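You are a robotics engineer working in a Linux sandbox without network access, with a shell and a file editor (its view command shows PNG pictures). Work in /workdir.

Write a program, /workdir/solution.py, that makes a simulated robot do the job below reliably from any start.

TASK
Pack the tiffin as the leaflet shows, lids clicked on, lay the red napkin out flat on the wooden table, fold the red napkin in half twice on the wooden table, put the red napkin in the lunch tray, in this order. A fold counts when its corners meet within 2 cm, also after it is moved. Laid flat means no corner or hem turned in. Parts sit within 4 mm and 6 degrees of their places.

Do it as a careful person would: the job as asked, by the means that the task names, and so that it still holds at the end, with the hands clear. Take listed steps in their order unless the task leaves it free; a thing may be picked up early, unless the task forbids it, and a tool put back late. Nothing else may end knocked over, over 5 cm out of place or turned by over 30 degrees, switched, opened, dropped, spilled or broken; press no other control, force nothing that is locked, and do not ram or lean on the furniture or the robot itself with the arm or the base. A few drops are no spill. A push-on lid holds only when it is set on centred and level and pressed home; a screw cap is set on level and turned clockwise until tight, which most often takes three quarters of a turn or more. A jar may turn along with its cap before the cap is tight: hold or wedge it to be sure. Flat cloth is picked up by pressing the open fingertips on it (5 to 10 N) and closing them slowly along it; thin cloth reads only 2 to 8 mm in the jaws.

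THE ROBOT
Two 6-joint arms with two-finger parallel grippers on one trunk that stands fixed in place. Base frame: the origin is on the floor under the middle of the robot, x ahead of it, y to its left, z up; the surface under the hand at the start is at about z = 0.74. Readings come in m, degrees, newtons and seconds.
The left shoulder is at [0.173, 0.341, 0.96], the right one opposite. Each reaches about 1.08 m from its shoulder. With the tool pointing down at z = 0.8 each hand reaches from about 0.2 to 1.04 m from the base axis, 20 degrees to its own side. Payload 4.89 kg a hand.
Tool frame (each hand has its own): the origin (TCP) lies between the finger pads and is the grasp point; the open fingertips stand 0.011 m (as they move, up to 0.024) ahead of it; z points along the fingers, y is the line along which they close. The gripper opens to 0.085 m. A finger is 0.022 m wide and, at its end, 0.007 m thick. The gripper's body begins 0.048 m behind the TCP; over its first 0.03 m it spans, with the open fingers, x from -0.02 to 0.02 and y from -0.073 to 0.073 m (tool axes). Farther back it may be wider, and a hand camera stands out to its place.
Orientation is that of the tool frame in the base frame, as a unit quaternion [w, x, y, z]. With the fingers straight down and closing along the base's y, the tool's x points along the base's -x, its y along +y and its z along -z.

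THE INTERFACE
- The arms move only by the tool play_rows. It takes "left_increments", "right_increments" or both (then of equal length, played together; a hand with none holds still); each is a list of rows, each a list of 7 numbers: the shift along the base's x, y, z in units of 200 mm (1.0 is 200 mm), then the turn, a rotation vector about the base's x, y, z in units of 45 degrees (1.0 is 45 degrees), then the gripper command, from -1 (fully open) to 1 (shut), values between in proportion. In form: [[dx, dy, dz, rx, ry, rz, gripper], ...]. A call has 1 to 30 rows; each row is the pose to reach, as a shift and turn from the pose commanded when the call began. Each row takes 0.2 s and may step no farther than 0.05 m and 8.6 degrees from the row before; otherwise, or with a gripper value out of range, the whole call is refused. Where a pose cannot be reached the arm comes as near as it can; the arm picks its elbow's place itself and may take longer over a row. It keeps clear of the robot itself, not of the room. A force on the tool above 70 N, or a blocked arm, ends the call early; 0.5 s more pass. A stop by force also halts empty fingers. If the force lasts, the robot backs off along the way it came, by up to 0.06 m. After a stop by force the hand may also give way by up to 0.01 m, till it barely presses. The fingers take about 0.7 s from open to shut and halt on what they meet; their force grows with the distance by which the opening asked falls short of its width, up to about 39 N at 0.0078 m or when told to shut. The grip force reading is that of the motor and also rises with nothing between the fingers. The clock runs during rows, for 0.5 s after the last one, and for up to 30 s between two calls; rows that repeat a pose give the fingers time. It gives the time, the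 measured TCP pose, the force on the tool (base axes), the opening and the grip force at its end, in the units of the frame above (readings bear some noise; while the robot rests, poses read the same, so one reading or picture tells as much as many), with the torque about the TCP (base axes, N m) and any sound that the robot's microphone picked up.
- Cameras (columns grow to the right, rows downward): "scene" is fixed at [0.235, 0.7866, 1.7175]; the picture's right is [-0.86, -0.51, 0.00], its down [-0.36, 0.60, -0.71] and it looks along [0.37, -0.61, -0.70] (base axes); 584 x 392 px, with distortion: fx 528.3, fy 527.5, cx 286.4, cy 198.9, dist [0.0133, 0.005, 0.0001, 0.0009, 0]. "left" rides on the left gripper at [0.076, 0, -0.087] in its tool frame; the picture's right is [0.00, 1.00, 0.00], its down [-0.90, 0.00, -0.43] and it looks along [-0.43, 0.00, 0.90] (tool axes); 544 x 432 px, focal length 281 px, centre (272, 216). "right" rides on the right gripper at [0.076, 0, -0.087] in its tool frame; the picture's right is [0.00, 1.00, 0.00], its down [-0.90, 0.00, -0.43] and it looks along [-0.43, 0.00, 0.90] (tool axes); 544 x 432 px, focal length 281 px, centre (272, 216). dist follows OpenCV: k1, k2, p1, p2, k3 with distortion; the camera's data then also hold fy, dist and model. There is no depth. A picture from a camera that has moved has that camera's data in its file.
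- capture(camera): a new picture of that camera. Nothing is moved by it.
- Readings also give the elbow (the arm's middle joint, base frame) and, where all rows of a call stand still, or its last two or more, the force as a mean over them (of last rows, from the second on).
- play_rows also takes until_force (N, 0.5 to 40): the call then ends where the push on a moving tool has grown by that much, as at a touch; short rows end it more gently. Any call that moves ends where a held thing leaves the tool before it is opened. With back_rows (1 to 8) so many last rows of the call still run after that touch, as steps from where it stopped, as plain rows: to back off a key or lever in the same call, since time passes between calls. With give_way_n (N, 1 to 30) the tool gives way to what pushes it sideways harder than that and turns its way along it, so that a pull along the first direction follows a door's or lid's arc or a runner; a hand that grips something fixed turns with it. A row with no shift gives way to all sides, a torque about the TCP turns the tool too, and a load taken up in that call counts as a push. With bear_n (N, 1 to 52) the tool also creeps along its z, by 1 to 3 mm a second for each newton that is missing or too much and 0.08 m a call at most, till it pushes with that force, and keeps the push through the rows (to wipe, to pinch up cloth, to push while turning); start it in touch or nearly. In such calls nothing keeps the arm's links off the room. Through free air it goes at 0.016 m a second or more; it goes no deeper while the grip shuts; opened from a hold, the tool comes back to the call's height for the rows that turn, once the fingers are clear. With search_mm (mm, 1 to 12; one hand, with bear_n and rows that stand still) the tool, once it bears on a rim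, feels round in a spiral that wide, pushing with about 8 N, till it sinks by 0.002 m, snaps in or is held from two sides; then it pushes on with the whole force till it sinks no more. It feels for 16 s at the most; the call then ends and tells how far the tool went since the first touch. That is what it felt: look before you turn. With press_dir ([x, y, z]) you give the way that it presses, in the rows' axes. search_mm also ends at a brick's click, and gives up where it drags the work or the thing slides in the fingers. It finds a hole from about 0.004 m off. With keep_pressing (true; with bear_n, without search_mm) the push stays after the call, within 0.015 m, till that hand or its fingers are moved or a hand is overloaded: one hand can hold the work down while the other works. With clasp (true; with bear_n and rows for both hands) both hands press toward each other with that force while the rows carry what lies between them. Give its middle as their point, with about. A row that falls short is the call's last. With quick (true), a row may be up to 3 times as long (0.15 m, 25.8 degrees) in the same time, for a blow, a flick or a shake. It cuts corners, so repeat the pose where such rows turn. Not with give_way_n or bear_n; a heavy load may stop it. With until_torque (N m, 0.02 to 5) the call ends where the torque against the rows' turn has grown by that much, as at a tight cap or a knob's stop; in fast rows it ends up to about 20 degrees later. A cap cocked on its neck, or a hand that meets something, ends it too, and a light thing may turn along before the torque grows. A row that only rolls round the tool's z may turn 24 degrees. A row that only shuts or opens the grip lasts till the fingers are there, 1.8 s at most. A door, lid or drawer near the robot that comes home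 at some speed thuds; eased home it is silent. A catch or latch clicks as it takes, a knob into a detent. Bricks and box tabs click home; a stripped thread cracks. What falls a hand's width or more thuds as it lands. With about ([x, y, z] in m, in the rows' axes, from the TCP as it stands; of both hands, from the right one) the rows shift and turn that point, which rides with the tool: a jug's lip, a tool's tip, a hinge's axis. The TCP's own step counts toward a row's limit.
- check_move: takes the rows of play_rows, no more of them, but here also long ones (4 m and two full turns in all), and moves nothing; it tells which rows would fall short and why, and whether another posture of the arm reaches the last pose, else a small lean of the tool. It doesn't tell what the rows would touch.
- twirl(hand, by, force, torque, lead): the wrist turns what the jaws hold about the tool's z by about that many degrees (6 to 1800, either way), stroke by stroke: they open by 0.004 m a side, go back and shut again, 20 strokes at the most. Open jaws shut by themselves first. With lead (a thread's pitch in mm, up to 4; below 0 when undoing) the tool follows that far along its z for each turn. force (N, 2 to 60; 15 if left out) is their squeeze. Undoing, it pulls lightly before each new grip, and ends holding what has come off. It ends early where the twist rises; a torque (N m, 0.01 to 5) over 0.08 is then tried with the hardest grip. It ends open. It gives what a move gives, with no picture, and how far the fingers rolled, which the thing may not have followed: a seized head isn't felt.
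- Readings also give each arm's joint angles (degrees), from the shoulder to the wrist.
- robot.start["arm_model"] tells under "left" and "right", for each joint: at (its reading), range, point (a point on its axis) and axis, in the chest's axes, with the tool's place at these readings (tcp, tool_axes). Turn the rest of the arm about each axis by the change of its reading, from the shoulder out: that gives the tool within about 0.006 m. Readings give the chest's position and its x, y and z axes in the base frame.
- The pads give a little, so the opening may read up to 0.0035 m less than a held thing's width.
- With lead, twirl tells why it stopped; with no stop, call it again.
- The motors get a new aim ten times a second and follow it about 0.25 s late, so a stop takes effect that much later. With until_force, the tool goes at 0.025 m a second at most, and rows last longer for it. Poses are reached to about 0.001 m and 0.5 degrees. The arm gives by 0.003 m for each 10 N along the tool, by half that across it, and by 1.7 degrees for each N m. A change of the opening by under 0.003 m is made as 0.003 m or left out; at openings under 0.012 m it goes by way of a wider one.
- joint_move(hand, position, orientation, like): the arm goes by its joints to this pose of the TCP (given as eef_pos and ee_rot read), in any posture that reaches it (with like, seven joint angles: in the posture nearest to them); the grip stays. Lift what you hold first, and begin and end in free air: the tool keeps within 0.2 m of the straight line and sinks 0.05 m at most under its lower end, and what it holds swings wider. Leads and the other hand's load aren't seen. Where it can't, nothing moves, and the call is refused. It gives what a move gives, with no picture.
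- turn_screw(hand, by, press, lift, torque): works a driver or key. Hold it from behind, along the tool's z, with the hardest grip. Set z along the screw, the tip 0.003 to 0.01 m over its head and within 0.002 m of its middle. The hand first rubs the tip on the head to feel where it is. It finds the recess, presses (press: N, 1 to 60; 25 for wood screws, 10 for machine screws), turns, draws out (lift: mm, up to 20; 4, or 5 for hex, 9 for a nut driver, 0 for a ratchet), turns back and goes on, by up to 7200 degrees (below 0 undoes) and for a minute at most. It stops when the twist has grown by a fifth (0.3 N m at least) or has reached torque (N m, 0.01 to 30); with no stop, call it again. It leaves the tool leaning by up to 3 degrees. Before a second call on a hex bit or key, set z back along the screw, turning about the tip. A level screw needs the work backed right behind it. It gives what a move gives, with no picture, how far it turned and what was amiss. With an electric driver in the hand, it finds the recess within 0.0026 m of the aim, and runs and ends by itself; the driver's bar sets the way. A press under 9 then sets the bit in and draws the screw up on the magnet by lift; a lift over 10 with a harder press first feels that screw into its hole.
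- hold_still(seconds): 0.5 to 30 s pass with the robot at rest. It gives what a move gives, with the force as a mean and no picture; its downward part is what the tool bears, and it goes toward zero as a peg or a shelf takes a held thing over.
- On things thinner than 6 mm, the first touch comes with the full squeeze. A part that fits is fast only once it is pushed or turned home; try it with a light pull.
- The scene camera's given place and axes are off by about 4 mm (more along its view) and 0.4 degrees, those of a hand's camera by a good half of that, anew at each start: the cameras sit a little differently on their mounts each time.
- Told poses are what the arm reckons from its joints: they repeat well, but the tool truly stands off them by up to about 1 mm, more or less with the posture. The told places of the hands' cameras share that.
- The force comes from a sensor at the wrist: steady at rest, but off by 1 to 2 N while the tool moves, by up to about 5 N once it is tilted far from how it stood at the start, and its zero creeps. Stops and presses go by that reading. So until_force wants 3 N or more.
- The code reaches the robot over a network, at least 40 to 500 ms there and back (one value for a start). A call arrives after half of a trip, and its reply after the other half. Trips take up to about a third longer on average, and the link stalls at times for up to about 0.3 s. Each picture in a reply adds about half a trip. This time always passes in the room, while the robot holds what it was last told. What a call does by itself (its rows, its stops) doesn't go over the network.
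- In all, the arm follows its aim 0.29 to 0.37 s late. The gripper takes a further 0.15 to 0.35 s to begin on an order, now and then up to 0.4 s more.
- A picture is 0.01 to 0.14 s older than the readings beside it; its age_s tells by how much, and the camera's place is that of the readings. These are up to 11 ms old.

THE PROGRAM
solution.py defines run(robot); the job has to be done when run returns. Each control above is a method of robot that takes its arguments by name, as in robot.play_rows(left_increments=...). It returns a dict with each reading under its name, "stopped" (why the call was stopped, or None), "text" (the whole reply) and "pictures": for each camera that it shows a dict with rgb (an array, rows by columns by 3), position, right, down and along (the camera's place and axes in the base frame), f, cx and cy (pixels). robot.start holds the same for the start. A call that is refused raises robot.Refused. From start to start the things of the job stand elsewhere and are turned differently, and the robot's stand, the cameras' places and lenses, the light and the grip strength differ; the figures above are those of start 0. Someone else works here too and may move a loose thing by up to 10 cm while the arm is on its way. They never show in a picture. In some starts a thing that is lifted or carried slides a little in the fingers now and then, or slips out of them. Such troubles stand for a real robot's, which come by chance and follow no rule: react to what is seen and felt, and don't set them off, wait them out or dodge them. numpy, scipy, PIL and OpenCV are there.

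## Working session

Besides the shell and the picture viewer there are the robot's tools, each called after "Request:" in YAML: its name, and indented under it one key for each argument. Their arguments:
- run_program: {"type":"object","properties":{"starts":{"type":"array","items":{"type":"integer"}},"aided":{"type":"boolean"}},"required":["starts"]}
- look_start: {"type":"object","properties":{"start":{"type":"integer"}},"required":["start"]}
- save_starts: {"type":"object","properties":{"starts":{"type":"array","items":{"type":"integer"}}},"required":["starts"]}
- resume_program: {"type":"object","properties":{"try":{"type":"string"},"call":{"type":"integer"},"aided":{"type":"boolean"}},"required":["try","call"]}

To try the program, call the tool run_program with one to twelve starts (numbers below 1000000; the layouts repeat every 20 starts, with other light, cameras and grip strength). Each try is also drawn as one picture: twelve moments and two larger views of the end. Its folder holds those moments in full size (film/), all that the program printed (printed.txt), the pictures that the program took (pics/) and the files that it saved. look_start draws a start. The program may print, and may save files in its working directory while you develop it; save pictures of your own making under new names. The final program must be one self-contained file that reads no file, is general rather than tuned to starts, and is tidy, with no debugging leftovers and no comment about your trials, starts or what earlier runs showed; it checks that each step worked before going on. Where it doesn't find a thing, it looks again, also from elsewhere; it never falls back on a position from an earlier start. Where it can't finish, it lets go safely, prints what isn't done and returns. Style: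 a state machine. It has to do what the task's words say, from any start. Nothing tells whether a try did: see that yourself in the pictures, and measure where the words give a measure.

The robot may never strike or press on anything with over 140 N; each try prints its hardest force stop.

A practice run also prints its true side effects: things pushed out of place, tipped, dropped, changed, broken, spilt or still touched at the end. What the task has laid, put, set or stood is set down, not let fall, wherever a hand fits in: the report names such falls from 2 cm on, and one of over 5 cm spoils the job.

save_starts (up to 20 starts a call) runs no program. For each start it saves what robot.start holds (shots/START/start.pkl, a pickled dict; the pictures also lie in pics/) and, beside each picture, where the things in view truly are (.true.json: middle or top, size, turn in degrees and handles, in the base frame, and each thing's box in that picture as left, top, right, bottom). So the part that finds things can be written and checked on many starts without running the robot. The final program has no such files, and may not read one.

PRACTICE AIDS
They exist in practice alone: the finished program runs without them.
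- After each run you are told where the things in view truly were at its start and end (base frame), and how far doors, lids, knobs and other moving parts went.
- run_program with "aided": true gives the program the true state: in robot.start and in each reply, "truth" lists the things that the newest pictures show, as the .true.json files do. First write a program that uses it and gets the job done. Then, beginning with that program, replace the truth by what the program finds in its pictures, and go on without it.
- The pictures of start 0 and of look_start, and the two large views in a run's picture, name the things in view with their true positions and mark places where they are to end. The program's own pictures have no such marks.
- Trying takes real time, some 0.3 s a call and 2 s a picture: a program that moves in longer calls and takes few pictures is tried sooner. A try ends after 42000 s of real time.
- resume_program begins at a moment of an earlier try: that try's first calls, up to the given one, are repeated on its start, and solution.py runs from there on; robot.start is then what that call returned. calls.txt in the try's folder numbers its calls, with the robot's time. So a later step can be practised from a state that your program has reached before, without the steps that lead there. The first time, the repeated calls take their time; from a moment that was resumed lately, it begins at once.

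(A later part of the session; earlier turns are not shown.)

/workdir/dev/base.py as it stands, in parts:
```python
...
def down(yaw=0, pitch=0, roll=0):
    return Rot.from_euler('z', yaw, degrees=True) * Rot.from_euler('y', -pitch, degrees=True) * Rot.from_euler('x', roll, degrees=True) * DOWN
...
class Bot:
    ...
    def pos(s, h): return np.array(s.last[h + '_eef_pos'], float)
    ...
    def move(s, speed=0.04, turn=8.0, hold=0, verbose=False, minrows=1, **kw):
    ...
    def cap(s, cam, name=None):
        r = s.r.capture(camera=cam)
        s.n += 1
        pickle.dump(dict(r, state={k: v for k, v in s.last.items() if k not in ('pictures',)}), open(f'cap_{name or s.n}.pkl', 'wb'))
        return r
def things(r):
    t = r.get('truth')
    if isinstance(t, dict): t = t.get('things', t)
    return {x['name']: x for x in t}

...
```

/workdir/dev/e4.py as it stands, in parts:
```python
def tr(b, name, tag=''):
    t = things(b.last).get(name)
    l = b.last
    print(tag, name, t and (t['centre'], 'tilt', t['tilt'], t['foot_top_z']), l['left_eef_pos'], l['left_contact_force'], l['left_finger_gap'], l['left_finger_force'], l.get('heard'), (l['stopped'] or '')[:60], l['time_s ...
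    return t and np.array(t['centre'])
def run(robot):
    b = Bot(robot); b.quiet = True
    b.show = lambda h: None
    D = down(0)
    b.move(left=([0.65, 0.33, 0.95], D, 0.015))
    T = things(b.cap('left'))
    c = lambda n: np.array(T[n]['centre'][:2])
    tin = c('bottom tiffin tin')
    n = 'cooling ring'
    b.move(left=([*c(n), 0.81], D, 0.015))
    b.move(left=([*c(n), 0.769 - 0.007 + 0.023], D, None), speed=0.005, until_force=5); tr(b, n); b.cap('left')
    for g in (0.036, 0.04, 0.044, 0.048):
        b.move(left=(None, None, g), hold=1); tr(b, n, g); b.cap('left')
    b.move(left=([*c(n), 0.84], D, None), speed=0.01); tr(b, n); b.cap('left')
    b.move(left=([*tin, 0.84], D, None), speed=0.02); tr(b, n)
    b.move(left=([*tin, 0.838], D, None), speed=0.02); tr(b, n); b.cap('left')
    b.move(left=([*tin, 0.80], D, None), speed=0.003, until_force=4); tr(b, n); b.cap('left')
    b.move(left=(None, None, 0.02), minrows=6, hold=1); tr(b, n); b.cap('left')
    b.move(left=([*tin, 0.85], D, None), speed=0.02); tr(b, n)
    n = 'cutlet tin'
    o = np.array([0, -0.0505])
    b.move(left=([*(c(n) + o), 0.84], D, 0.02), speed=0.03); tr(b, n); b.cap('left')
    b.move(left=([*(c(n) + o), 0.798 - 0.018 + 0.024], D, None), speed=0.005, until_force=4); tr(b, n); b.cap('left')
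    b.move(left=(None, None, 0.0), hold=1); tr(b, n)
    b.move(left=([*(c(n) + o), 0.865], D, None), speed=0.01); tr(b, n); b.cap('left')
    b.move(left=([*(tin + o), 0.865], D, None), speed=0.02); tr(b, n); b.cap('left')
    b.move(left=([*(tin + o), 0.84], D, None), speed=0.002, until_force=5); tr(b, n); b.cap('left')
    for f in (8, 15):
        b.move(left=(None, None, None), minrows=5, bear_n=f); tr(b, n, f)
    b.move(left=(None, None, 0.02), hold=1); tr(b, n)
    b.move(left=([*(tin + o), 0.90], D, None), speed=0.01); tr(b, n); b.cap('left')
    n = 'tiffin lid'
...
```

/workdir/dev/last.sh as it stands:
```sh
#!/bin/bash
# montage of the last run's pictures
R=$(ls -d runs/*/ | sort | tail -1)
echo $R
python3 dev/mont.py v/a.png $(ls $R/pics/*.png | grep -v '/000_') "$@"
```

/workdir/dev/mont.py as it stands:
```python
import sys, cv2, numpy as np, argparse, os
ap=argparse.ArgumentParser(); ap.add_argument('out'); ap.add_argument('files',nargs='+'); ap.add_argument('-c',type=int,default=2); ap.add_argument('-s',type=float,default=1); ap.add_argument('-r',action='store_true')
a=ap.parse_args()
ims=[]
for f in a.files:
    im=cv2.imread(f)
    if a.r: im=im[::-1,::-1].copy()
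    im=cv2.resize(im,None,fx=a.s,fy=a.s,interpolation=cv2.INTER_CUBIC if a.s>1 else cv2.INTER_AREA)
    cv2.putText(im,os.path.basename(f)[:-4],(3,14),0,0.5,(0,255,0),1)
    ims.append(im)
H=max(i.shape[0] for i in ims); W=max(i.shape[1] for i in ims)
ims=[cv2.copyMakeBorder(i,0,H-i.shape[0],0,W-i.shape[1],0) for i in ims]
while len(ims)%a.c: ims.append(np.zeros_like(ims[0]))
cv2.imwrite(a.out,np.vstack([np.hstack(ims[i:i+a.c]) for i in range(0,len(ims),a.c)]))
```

View /workdir/v/a.png

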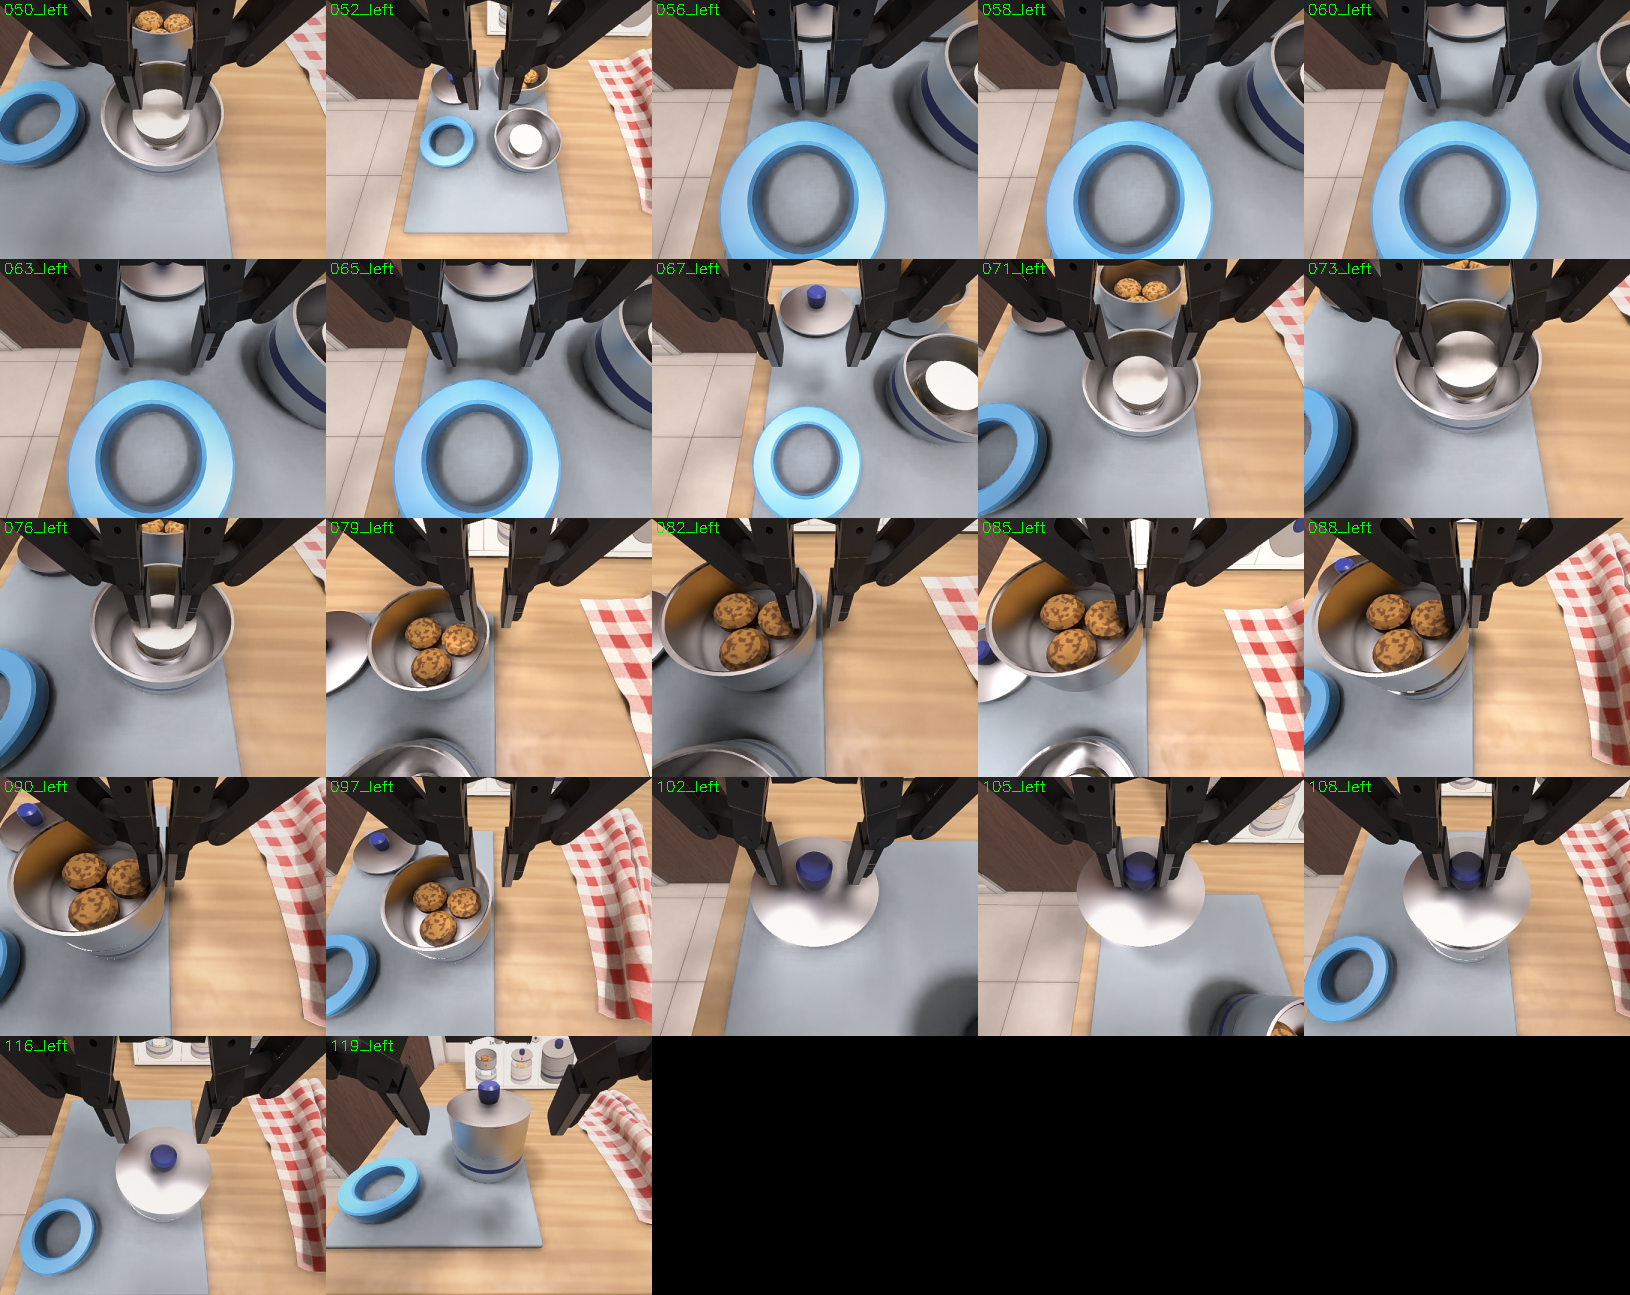

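```bash
cd /workdir && python3 - <<'E'
s=open('dev/e4.py').read()
i=s.index('def run')
s=s[:i]+'''def run(robot):
    b = Bot(robot); b.quiet = True
    b.show = lambda h: None
    D = down(0)
    n = 'cooling ring'
    b.move(left=([0.65, 0.33, 0.95], D, 0.015)); tr(b, n)
    T = things(b.cap('left'))
    c = lambda n: np.array(things(b.last)[n]['centre'][:2])
    tin = np.array(T['bottom tiffin tin']['centre'][:2])
    p0 = b.pos('left'); p1 = np.array([*T[n]['centre'][:2], 0.82])
    for k in (0.3, 0.5, 0.7, 0.85, 1, 1):
        b.move(left=(p0 + k * (p1 - p0), D, 0.015)); tr(b, n)
    r = c(n)
    b.move(left=([*r, 0.81], D, 0.015))
    b.move(left=([*r, 0.769 - 0.007 + 0.023], D, None), speed=0.005, until_force=5); tr(b, n); b.cap('left')
    for g in (0.036, 0.04, 0.044, 0.048):
        b.move(left=(None, None, g), hold=1); tr(b, n, g); b.cap('left')
    b.move(left=([*r, 0.84], D, None), speed=0.01); tr(b, n); b.cap('left')
    b.move(left=([*tin, 0.84], D, None), speed=0.02); tr(b, n)
    b.move(left=([*tin, 0.838], D, None), speed=0.02); tr(b, n); b.cap('left')
    b.move(left=([*tin, 0.809], D, None), speed=0.003, until_force=4); tr(b, n); b.cap('left')
    b.move(left=(None, None, 0.03), minrows=6, hold=1); tr(b, n); b.cap('left')
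    b.move(left=([*tin, 0.86], D, 0.085), speed=0.02); tr(b, n); b.cap('left')
'''
open('dev/e4.py','w').write(s)
E
cat dev/base.py dev/e4.py > solution.py
```

```text
(no output)
```

Request:
resume_program:
  try: "runs/016_start0"
  call: 40
  aided: true

```text
start 0: the program ran to its end; ended at 82 s after 30 calls; force stops 0; side effects: none; picture: runs/018_start0/film.png
truly, at the start (base frame, m): bottom tiffin tin middle [0.676, 0.269, 0.771], turned -90.0 degrees; mini mayo tub middle [0.575, 0.343, 0.762], turned 104.0 degrees; cooling ring middle [0.681, 0.401, 0.758], turned -90.0 degrees; cutlet tin middle [0.814, 0.269, 0.773], turned -90.0 degrees; white tub lid middle [0.556, 0.26, 0.755], turned -48.0 degrees; tiffin lid middle [0.814, 0.399, 0.765], turned -90.0 degrees; red napkin middle [0.734, 0.007, 0.754], its own corners [[0.901, 0.091, 0.741], [0.894, -0.089, 0.744], [0.569, -0.078, 0.741], [0.573, 0.087, 0.742]], 40% lying open; wooden table top [0.892, 0.005, 0.74], turned -90.0 degrees; lunch tray top [0.665, -0.324, 0.744], turned -89.0 degrees; lunch tray middle [0.665, -0.324, 0.749], turned -89.0 degrees
truly, at the end (base frame, m): bottom tiffin tin middle [0.677, 0.269, 0.771], turned -90.0 degrees; mini mayo tub middle [0.677, 0.269, 0.766], turned 103.0 degrees; cooling ring middle [0.613, 0.407, 0.758], turned -89.0 degrees; cutlet tin middle [0.814, 0.269, 0.773], turned -90.0 degrees; white tub lid middle [0.677, 0.269, 0.779], turned -55.0 degrees; tiffin lid middle [0.814, 0.399, 0.765], turned -90.0 degrees; red napkin middle [0.734, 0.007, 0.754], its own corners [[0.901, 0.091, 0.741], [0.894, -0.089, 0.744], [0.569, -0.078, 0.741], [0.573, 0.087, 0.742]], 40% lying open; lunch tray top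 [0.665, -0.324, 0.744], turned -89.0 degrees; tiffin board middle [0.706, 0.333, 0.744], turned -90.0 degrees; lunch tray middle [0.665, -0.324, 0.749], turned -89.0 degrees; tiffin leaflet middle [1.081, 0.125, 0.873], turned -90.0 degrees
 cooling ring ([0.681, 0.401, 0.758], 'tilt', 0, [0.748, 0.769]) [0.6498, 0.3305, 0.9503] [0.0, -0.5, -0.7] 0.0154 0.1 None  54.8
 cooling ring ([0.681, 0.401, 0.758], 'tilt', 0, [0.748, 0.769]) [0.6594, 0.3515, 0.9114] [0.0, -0.6, -0.9] 0.0154 0.1 None  56.0
 cooling ring ([0.681, 0.401, 0.758], 'tilt', 0, [0.748, 0.769]) [0.6652, 0.3654, 0.885] [0.2, -0.4, -0.8] 0.0154 0.0 None  56.9
 cooling ring ([0.681, 0.401, 0.758], 'tilt', 0, [0.748, 0.769]) [0.6712, 0.3803, 0.859] [0.2, -0.4, -0.9] 0.0154 0.1 None  58.0
 cooling ring ([0.681, 0.401, 0.758], 'tilt', 0, [0.748, 0.769]) [0.6768, 0.3905, 0.8403] [-0.1, 0.3, 0.3] 0.0154 0.1 None  58.9
 cooling ring ([0.681, 0.401, 0.758], 'tilt', 0, [0.748, 0.769]) [0.6813, 0.4013, 0.8191] [-0.2, 0.2, 0.2] 0.0154 0.1 None  59.8
 cooling ring ([0.681, 0.401, 0.758], 'tilt', 0, [0.748, 0.769]) [0.681, 0.4014, 0.8201] [0.0, -0.2, -0.4] 0.0154 0.1 None  60.7
 cooling ring ([0.613, 0.407, 0.758], 'tilt', 0, [0.748, 0.769]) [0.6814, 0.4009, 0.7845] [0.0, -0.2, -0.2] 0.0154 0.1 None  63.6
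0.036 cooling ring ([0.613, 0.407, 0.758], 'tilt', 0, [0.748, 0.769]) [0.6814, 0.4009, 0.7845] [0.2, -0.1, -0.1] 0.0358 0.0 None  65.2
0.04 cooling ring ([0.613, 0.407, 0.758], 'tilt', 0, [0.748, 0.769]) [0.6814, 0.4009, 0.7845] [0.1, -0.1, -0.3] 0.04 0.1 None  66.9
0.044 cooling ring ([0.613, 0.407, 0.758], 'tilt', 0, [0.748, 0.769]) [0.6814, 0.4009, 0.7845] [0.0, -0.2, -0.2] 0.0442 0.0 None  68.3
0.048 cooling ring ([0.613, 0.407, 0.758], 'tilt', 0, [0.748, 0.769]) [0.6814, 0.4009, 0.7845] [0.0, -0.1, -0.1] 0.048 0.0 None  69.9
 cooling ring ([0.613, 0.407, 0.758], 'tilt', 0, [0.748, 0.769]) [0.6806, 0.4012, 0.8402] [-0.6, 0.1, -0.7] 0.048 0.1 None  72.1
 cooling ring ([0.613, 0.407, 0.758], 'tilt', 0, [0.748, 0.769]) [0.6772, 0.2688, 0.8403] [0.0, -0.1, -0.2] 0.048 0.1 None  74.3
 cooling ring ([0.613, 0.407, 0.758], 'tilt', 0, [0.748, 0.769]) [0.6769, 0.2688, 0.8376] [-0.4, 0.0, -0.3] 0.048 0.0 None  75.2
 cooling ring ([0.613, 0.407, 0.758], 'tilt', 0, [0.748, 0.769]) [0.6769, 0.2698, 0.8092] [0.2, -0.2, 0.0] 0.048 0.1 None  78.1
 cooling ring ([0.613, 0.407, 0.758], 'tilt', 0, [0.748, 0.769]) [0.6771, 0.2697, 0.8089] [0.0, -0.6, -0.1] 0.0294 0.1 None  80.3
 cooling ring ([0.613, 0.407, 0.758], 'tilt', 0, [0.748, 0.769]) [0.677, 0.269, 0.8603] [-0.4, 0.2, -0.7] 0.0851 0.1 None  81.7
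```

```bash
cd /workdir; cut -c1-220 runs/018_start0/printed.txt | head -30; dev/last.sh -c 4 -s 0.75 -r
```

```text
 cooling ring ([0.681, 0.401, 0.758], 'tilt', 0, [0.748, 0.769]) [0.6498, 0.3305, 0.9503] [0.0, -0.5, -0.7] 0.0154 0.1 None  54.8
 cooling ring ([0.681, 0.401, 0.758], 'tilt', 0, [0.748, 0.769]) [0.6594, 0.3515, 0.9114] [0.0, -0.6, -0.9] 0.0154 0.1 None  56.0
 cooling ring ([0.681, 0.401, 0.758], 'tilt', 0, [0.748, 0.769]) [0.6652, 0.3654, 0.885] [0.2, -0.4, -0.8] 0.0154 0.0 None  56.9
 cooling ring ([0.681, 0.401, 0.758], 'tilt', 0, [0.748, 0.769]) [0.6712, 0.3803, 0.859] [0.2, -0.4, -0.9] 0.0154 0.1 None  58.0
 cooling ring ([0.681, 0.401, 0.758], 'tilt', 0, [0.748, 0.769]) [0.6768, 0.3905, 0.8403] [-0.1, 0.3, 0.3] 0.0154 0.1 None  58.9
 cooling ring ([0.681, 0.401, 0.758], 'tilt', 0, [0.748, 0.769]) [0.6813, 0.4013, 0.8191] [-0.2, 0.2, 0.2] 0.0154 0.1 None  59.8
 cooling ring ([0.681, 0.401, 0.758], 'tilt', 0, [0.748, 0.769]) [0.681, 0.4014, 0.8201] [0.0, -0.2, -0.4] 0.0154 0.1 None  60.7
 cooling ring ([0.613, 0.407, 0.758], 'tilt', 0, [0.748, 0.769]) [0.6814, 0.4009, 0.7845] [0.0, -0.2, -0.2] 0.0154 0.1 None  63.6
0.036 cooling ring ([0.613, 0.407, 0.758], 'tilt', 0, [0.748, 0.769]) [0.6814, 0.4009, 0.7845] [0.2, -0.1, -0.1] 0.0358 0.0 None  65.2
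0.04 cooling ring ([0.613, 0.407, 0.758], 'tilt', 0, [0.748, 0.769]) [0.6814, 0.4009, 0.7845] [0.1, -0.1, -0.3] 0.04 0.1 None  66.9
0.044 cooling ring ([0.613, 0.407, 0.758], 'tilt', 0, [0.748, 0.769]) [0.6814, 0.4009, 0.7845] [0.0, -0.2, -0.2] 0.0442 0.0 None  68.3
0.048 cooling ring ([0.613, 0.407, 0.758], 'tilt', 0, [0.748, 0.769]) [0.6814, 0.4009, 0.7845] [0.0, -0.1, -0.1] 0.048 0.0 None  69.9
 cooling ring ([0.613, 0.407, 0.758], 'tilt', 0, [0.748, 0.769]) [0.6806, 0.4012, 0.8402] [-0.6, 0.1, -0.7] 0.048 0.1 None  72.1
 cooling ring ([0.613, 0.407, 0.758], 'tilt', 0, [0.748, 0.769]) [0.6772, 0.2688, 0.8403] [0.0, -0.1, -0.2] 0.048 0.1 None  74.3
 cooling ring ([0.613, 0.407, 0.758], 'tilt', 0, [0.748, 0.769]) [0.6769, 0.2688, 0.8376] [-0.4, 0.0, -0.3] 0.048 0.0 None  75.2
 cooling ring ([0.613, 0.407, 0.758], 'tilt', 0, [0.748, 0.769]) [0.6769, 0.2698, 0.8092] [0.2, -0.2, 0.0] 0.048 0.1 None  78.1
 cooling ring ([0.613, 0.407, 0.758], 'tilt', 0, [0.748, 0.769]) [0.6771, 0.2697, 0.8089] [0.0, -0.6, -0.1] 0.0294 0.1 None  80.3
 cooling ring ([0.613, 0.407, 0.758], 'tilt', 0, [0.748, 0.769]) [0.677, 0.269, 0.8603] [-0.4, 0.2, -0.7] 0.0851 0.1 None  81.7
runs/018_start0/
```

View /workdir/v/a.png

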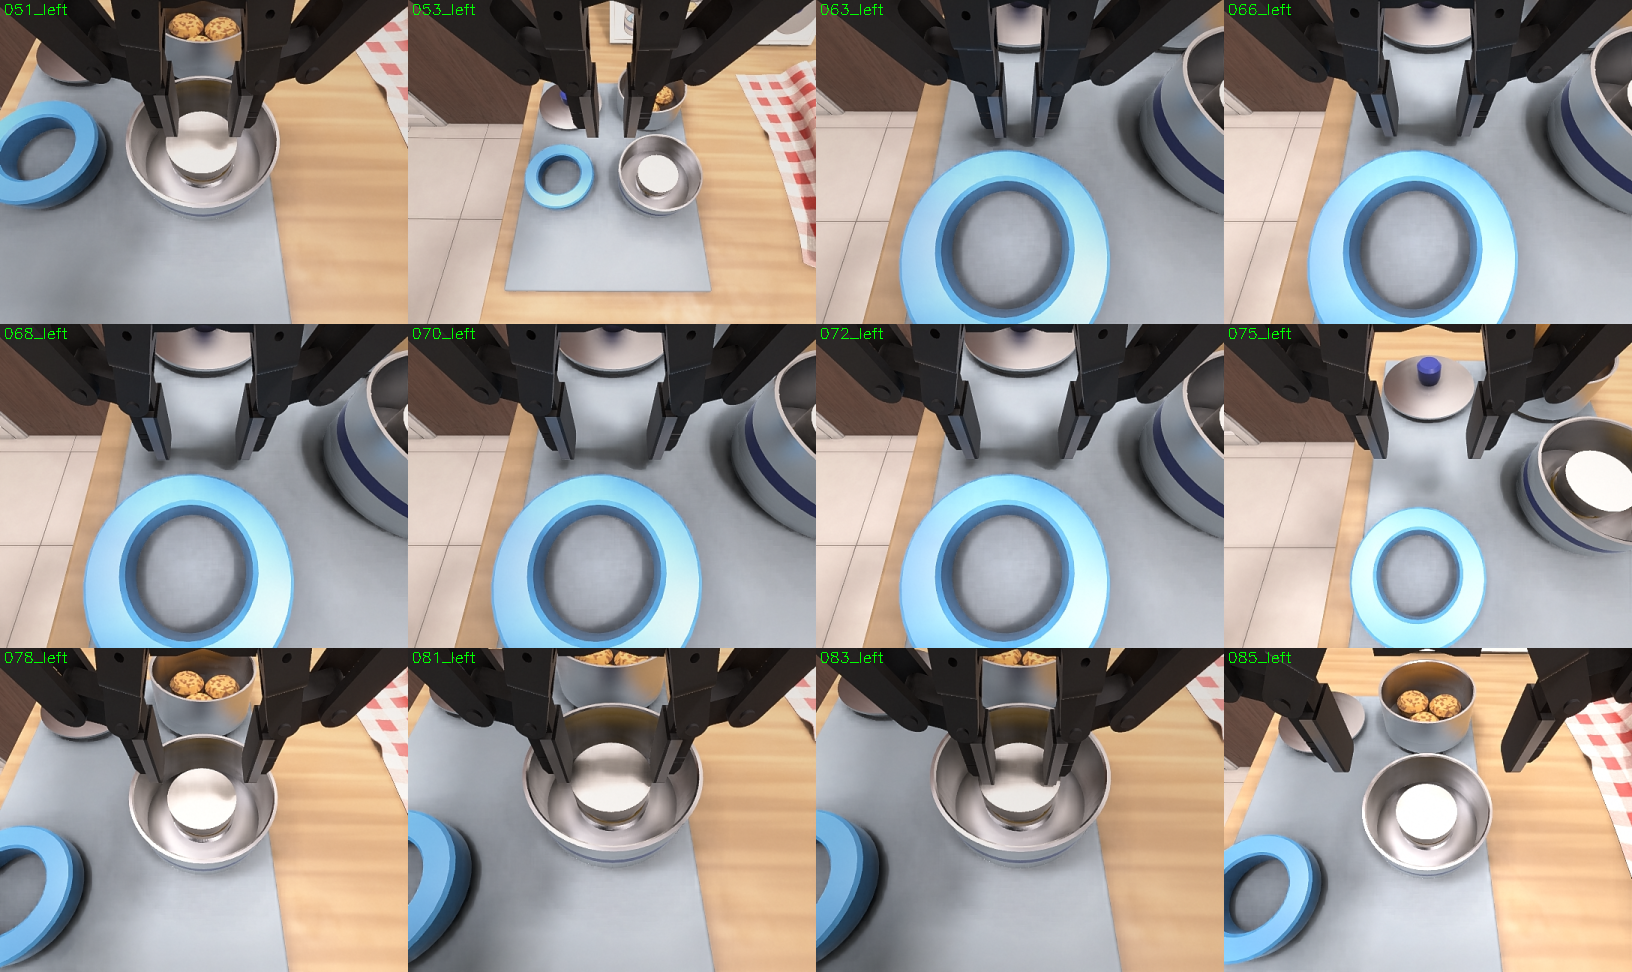

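```bash
cd /workdir && tail -2 runs/018_start0/calls.txt; python3 - <<'E'
s=open('dev/e4.py').read()
s=s.replace("for k in (0.3, 0.5, 0.7, 0.85, 1, 1):","for k in (1,):")
open('dev/e4.py','w').write(s)
E
cat dev/base.py dev/e4.py > solution.py
```

```text
69 81.7 s play_rows
70 81.8 s capture
```

Request:
resume_program:
  try: "runs/018_start0"
  call: 69
  aided: true

```text
start 0: the program ran to its end; ended at 107 s after 25 calls; force stops 0; side effects: none; picture: runs/019_start0/film.png
truly, at the start (base frame, m): bottom tiffin tin middle [0.676, 0.269, 0.771], turned -90.0 degrees; mini mayo tub middle [0.575, 0.343, 0.762], turned 104.0 degrees; cooling ring middle [0.681, 0.401, 0.758], turned -90.0 degrees; cutlet tin middle [0.814, 0.269, 0.773], turned -90.0 degrees; white tub lid middle [0.556, 0.26, 0.755], turned -48.0 degrees; tiffin lid middle [0.814, 0.399, 0.765], turned -90.0 degrees; red napkin middle [0.734, 0.007, 0.754], its own corners [[0.901, 0.091, 0.741], [0.894, -0.089, 0.744], [0.569, -0.078, 0.741], [0.573, 0.087, 0.742]], 40% lying open; wooden table top [0.892, 0.005, 0.74], turned -90.0 degrees; lunch tray top [0.665, -0.324, 0.744], turned -89.0 degrees; lunch tray middle [0.665, -0.324, 0.749], turned -89.0 degrees
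truly, at the end (base frame, m): bottom tiffin tin middle [0.677, 0.269, 0.771], turned -90.0 degrees; mini mayo tub middle [0.677, 0.269, 0.766], turned 103.0 degrees; cooling ring middle [0.677, 0.27, 0.762], turned -88.0 degrees; cutlet tin middle [0.814, 0.269, 0.773], turned -90.0 degrees; white tub lid middle [0.677, 0.269, 0.779], turned -55.0 degrees; tiffin lid middle [0.814, 0.399, 0.765], turned -90.0 degrees; red napkin middle [0.734, 0.007, 0.754], its own corners [[0.901, 0.091, 0.741], [0.894, -0.089, 0.744], [0.569, -0.078, 0.741], [0.573, 0.087, 0.742]], 40% lying open; lunch tray top [0.665, -0.324, 0.744], turned -89.0 degrees; tiffin board middle [0.706, 0.333, 0.744], turned -90.0 degrees; lunch tray middle [0.665, -0.324, 0.749], turned -89.0 degrees; tiffin leaflet middle [1.081, 0.125, 0.873], turned -90.0 degrees
 cooling ring ([0.613, 0.407, 0.758], 'tilt', 0, [0.748, 0.769]) [0.6498, 0.3295, 0.9498] [0.4, 0.0, -0.7] 0.0154 0.0 None  83.7
 cooling ring ([0.613, 0.407, 0.758], 'tilt', 0, [0.748, 0.769]) [0.6129, 0.4072, 0.8198] [-0.5, -0.8, -0.2] 0.0154 0.0 None  85.4
 cooling ring ([0.613, 0.407, 0.758], 'tilt', 0, [0.748, 0.769]) [0.613, 0.4067, 0.7852] [-0.1, 0.0, -0.3] 0.0154 0.1 None  88.2
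0.036 cooling ring ([0.613, 0.407, 0.758], 'tilt', 0, [0.748, 0.769]) [0.613, 0.4066, 0.7854] [-0.1, -0.4, 0.8] 0.0358 0.1 None  89.9
0.04 cooling ring ([0.613, 0.406, 0.758], 'tilt', 0, [0.748, 0.769]) [0.6132, 0.4067, 0.7855] [0.1, -1.0, 1.6] 0.04 0.1 None  91.3
0.044 cooling ring ([0.613, 0.406, 0.758], 'tilt', 0, [0.748, 0.769]) [0.6132, 0.4067, 0.785] [-0.1, -0.3, 1.7] 0.0442 0.1 None  92.7
0.048 cooling ring ([0.613, 0.406, 0.759], 'tilt', 0, [0.748, 0.77]) [0.6134, 0.4064, 0.7849] [-0.1, -0.5, -0.9] 0.0483 0.2 None  94.4
 cooling ring ([0.612, 0.407, 0.814], 'tilt', 0, [0.803, 0.825]) [0.6125, 0.4069, 0.8398] [0.8, 0.5, -1.4] 0.0483 0.0 None  96.4
 cooling ring ([0.677, 0.269, 0.814], 'tilt', 0, [0.804, 0.825]) [0.677, 0.269, 0.8404] [0.1, -0.4, -1.5] 0.0483 0.0 None  98.8
 cooling ring ([0.677, 0.269, 0.812], 'tilt', 0, [0.801, 0.823]) [0.6769, 0.2689, 0.8376] [0.1, 0.0, -1.2] 0.0483 0.0 None  99.8
 cooling ring ([0.677, 0.269, 0.783], 'tilt', 0, [0.773, 0.794]) [0.6771, 0.2691, 0.8092] [0.2, -0.1, -1.0] 0.0483 0.0 None  102.6
 cooling ring ([0.677, 0.27, 0.762], 'tilt', 0, [0.752, 0.773]) [0.6772, 0.2691, 0.8093] [0.0, -0.1, -0.1] 0.0294 0.1 None  105.0
 cooling ring ([0.677, 0.27, 0.762], 'tilt', 0, [0.752, 0.773]) [0.6772, 0.2691, 0.86] [0.0, -0.2, -0.9] 0.0851 0.0 None  106.5
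```

```bash
cd /workdir; dev/last.sh -c 4 -s 0.75 -r
```

```text
runs/019_start0/
```

View /workdir/v/a.png

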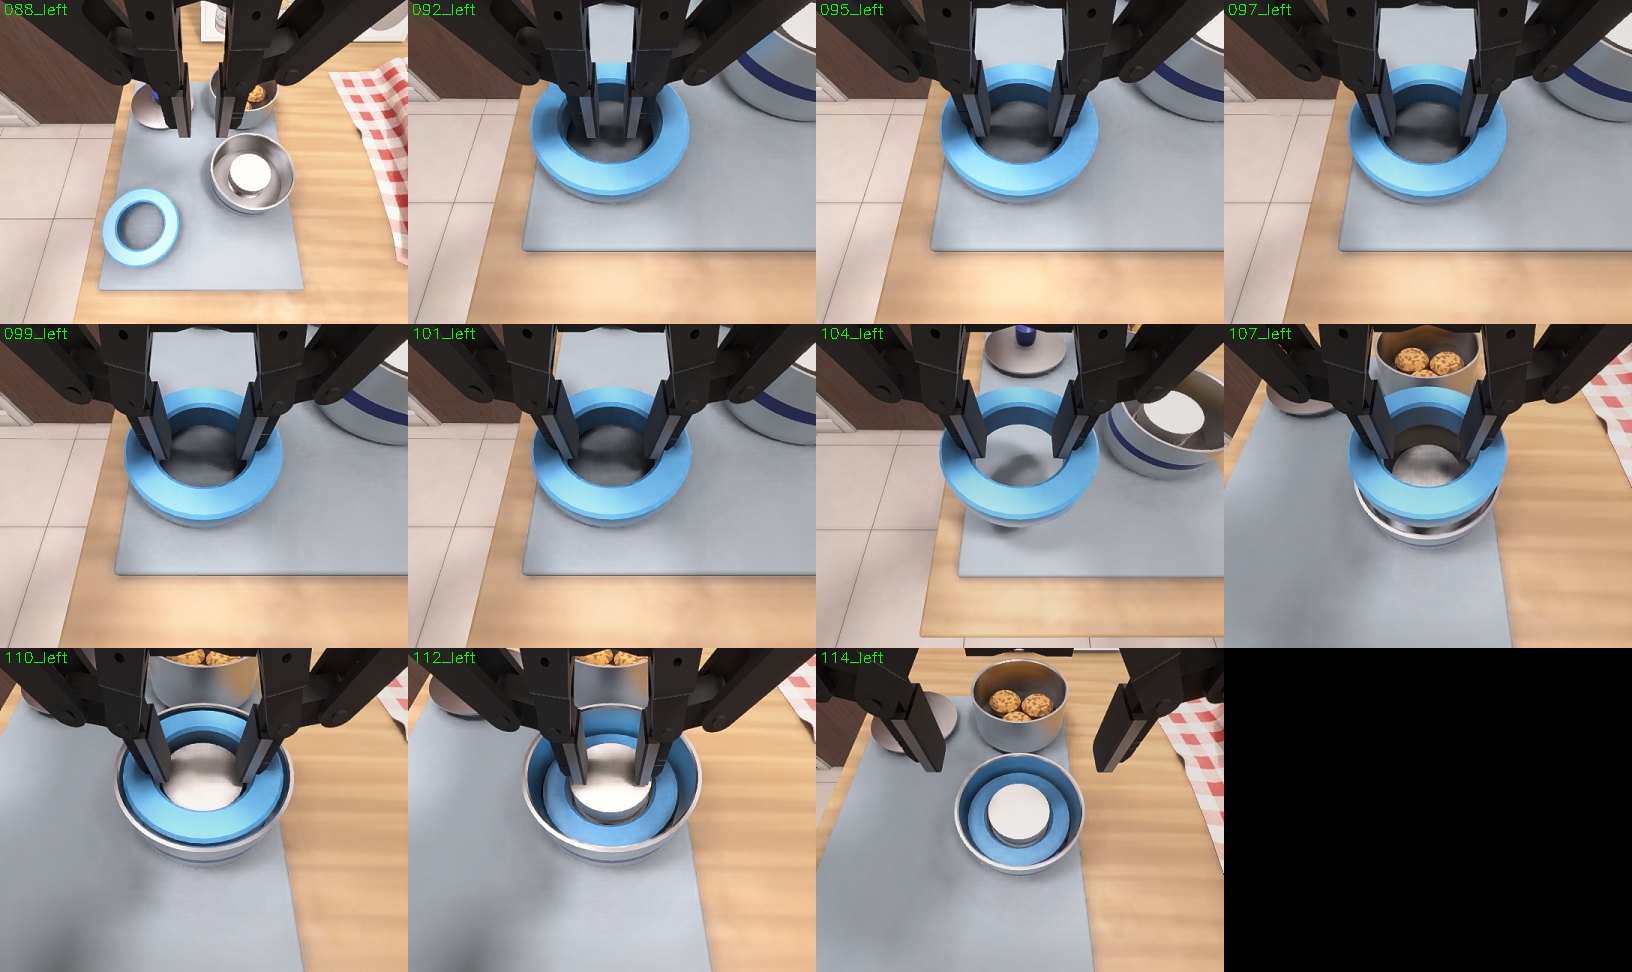

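```bash
cd /workdir && cat > dev/e5.py <<'E'
def run(robot):
    b = Bot(robot); b.quiet = True
    D = down(0)
    b.move(left=([0.50, 0.27, 1.10], D, 0.085), right=([0.52, -0.25, 1.10], D, 0.085), speed=0.048)
    T = things(b.cap('left', 'surveyL')); T.update(things(b.cap('right', 'surveyR')))
    c = lambda n: np.array(T[n]['centre'])
    top = lambda n: np.array([*T[n]['centre'][:2], T[n]['foot_top_z'][1]])
    nc = c('red napkin')
    b.move(left=(top('cooling ring') + [0, 0, 0.09], down(70), 0.085), right=([nc[0] - 0.04, nc[1] - 0.06, 1.02], D, 0.085), speed=0.048); b.cap('left', 'calA'); b.cap('right', 'napkin')
    b.move(left=(top('cooling ring') + [0, 0, 0.09], down(-70), 0.085), right=([0.52, -0.35, 1.05], D, 0.085), speed=0.048); b.cap('left', 'calB')
    for n, g in [('cooling ring', 0.015), ('tiffin lid', 0.05), ('cutlet tin', 0.02), ('bottom tiffin tin', 0.085), ('mini mayo tub', 0.065), ('white tub lid', 0.07)]:
        p = top(n) + [0, 0, 0.08]
        b.move(left=(p, D, g), speed=0.048); b.cap('left', n.replace(' ', '_'))
E
cat dev/base.py dev/e5.py > solution.py
```

```text
(no output)
```

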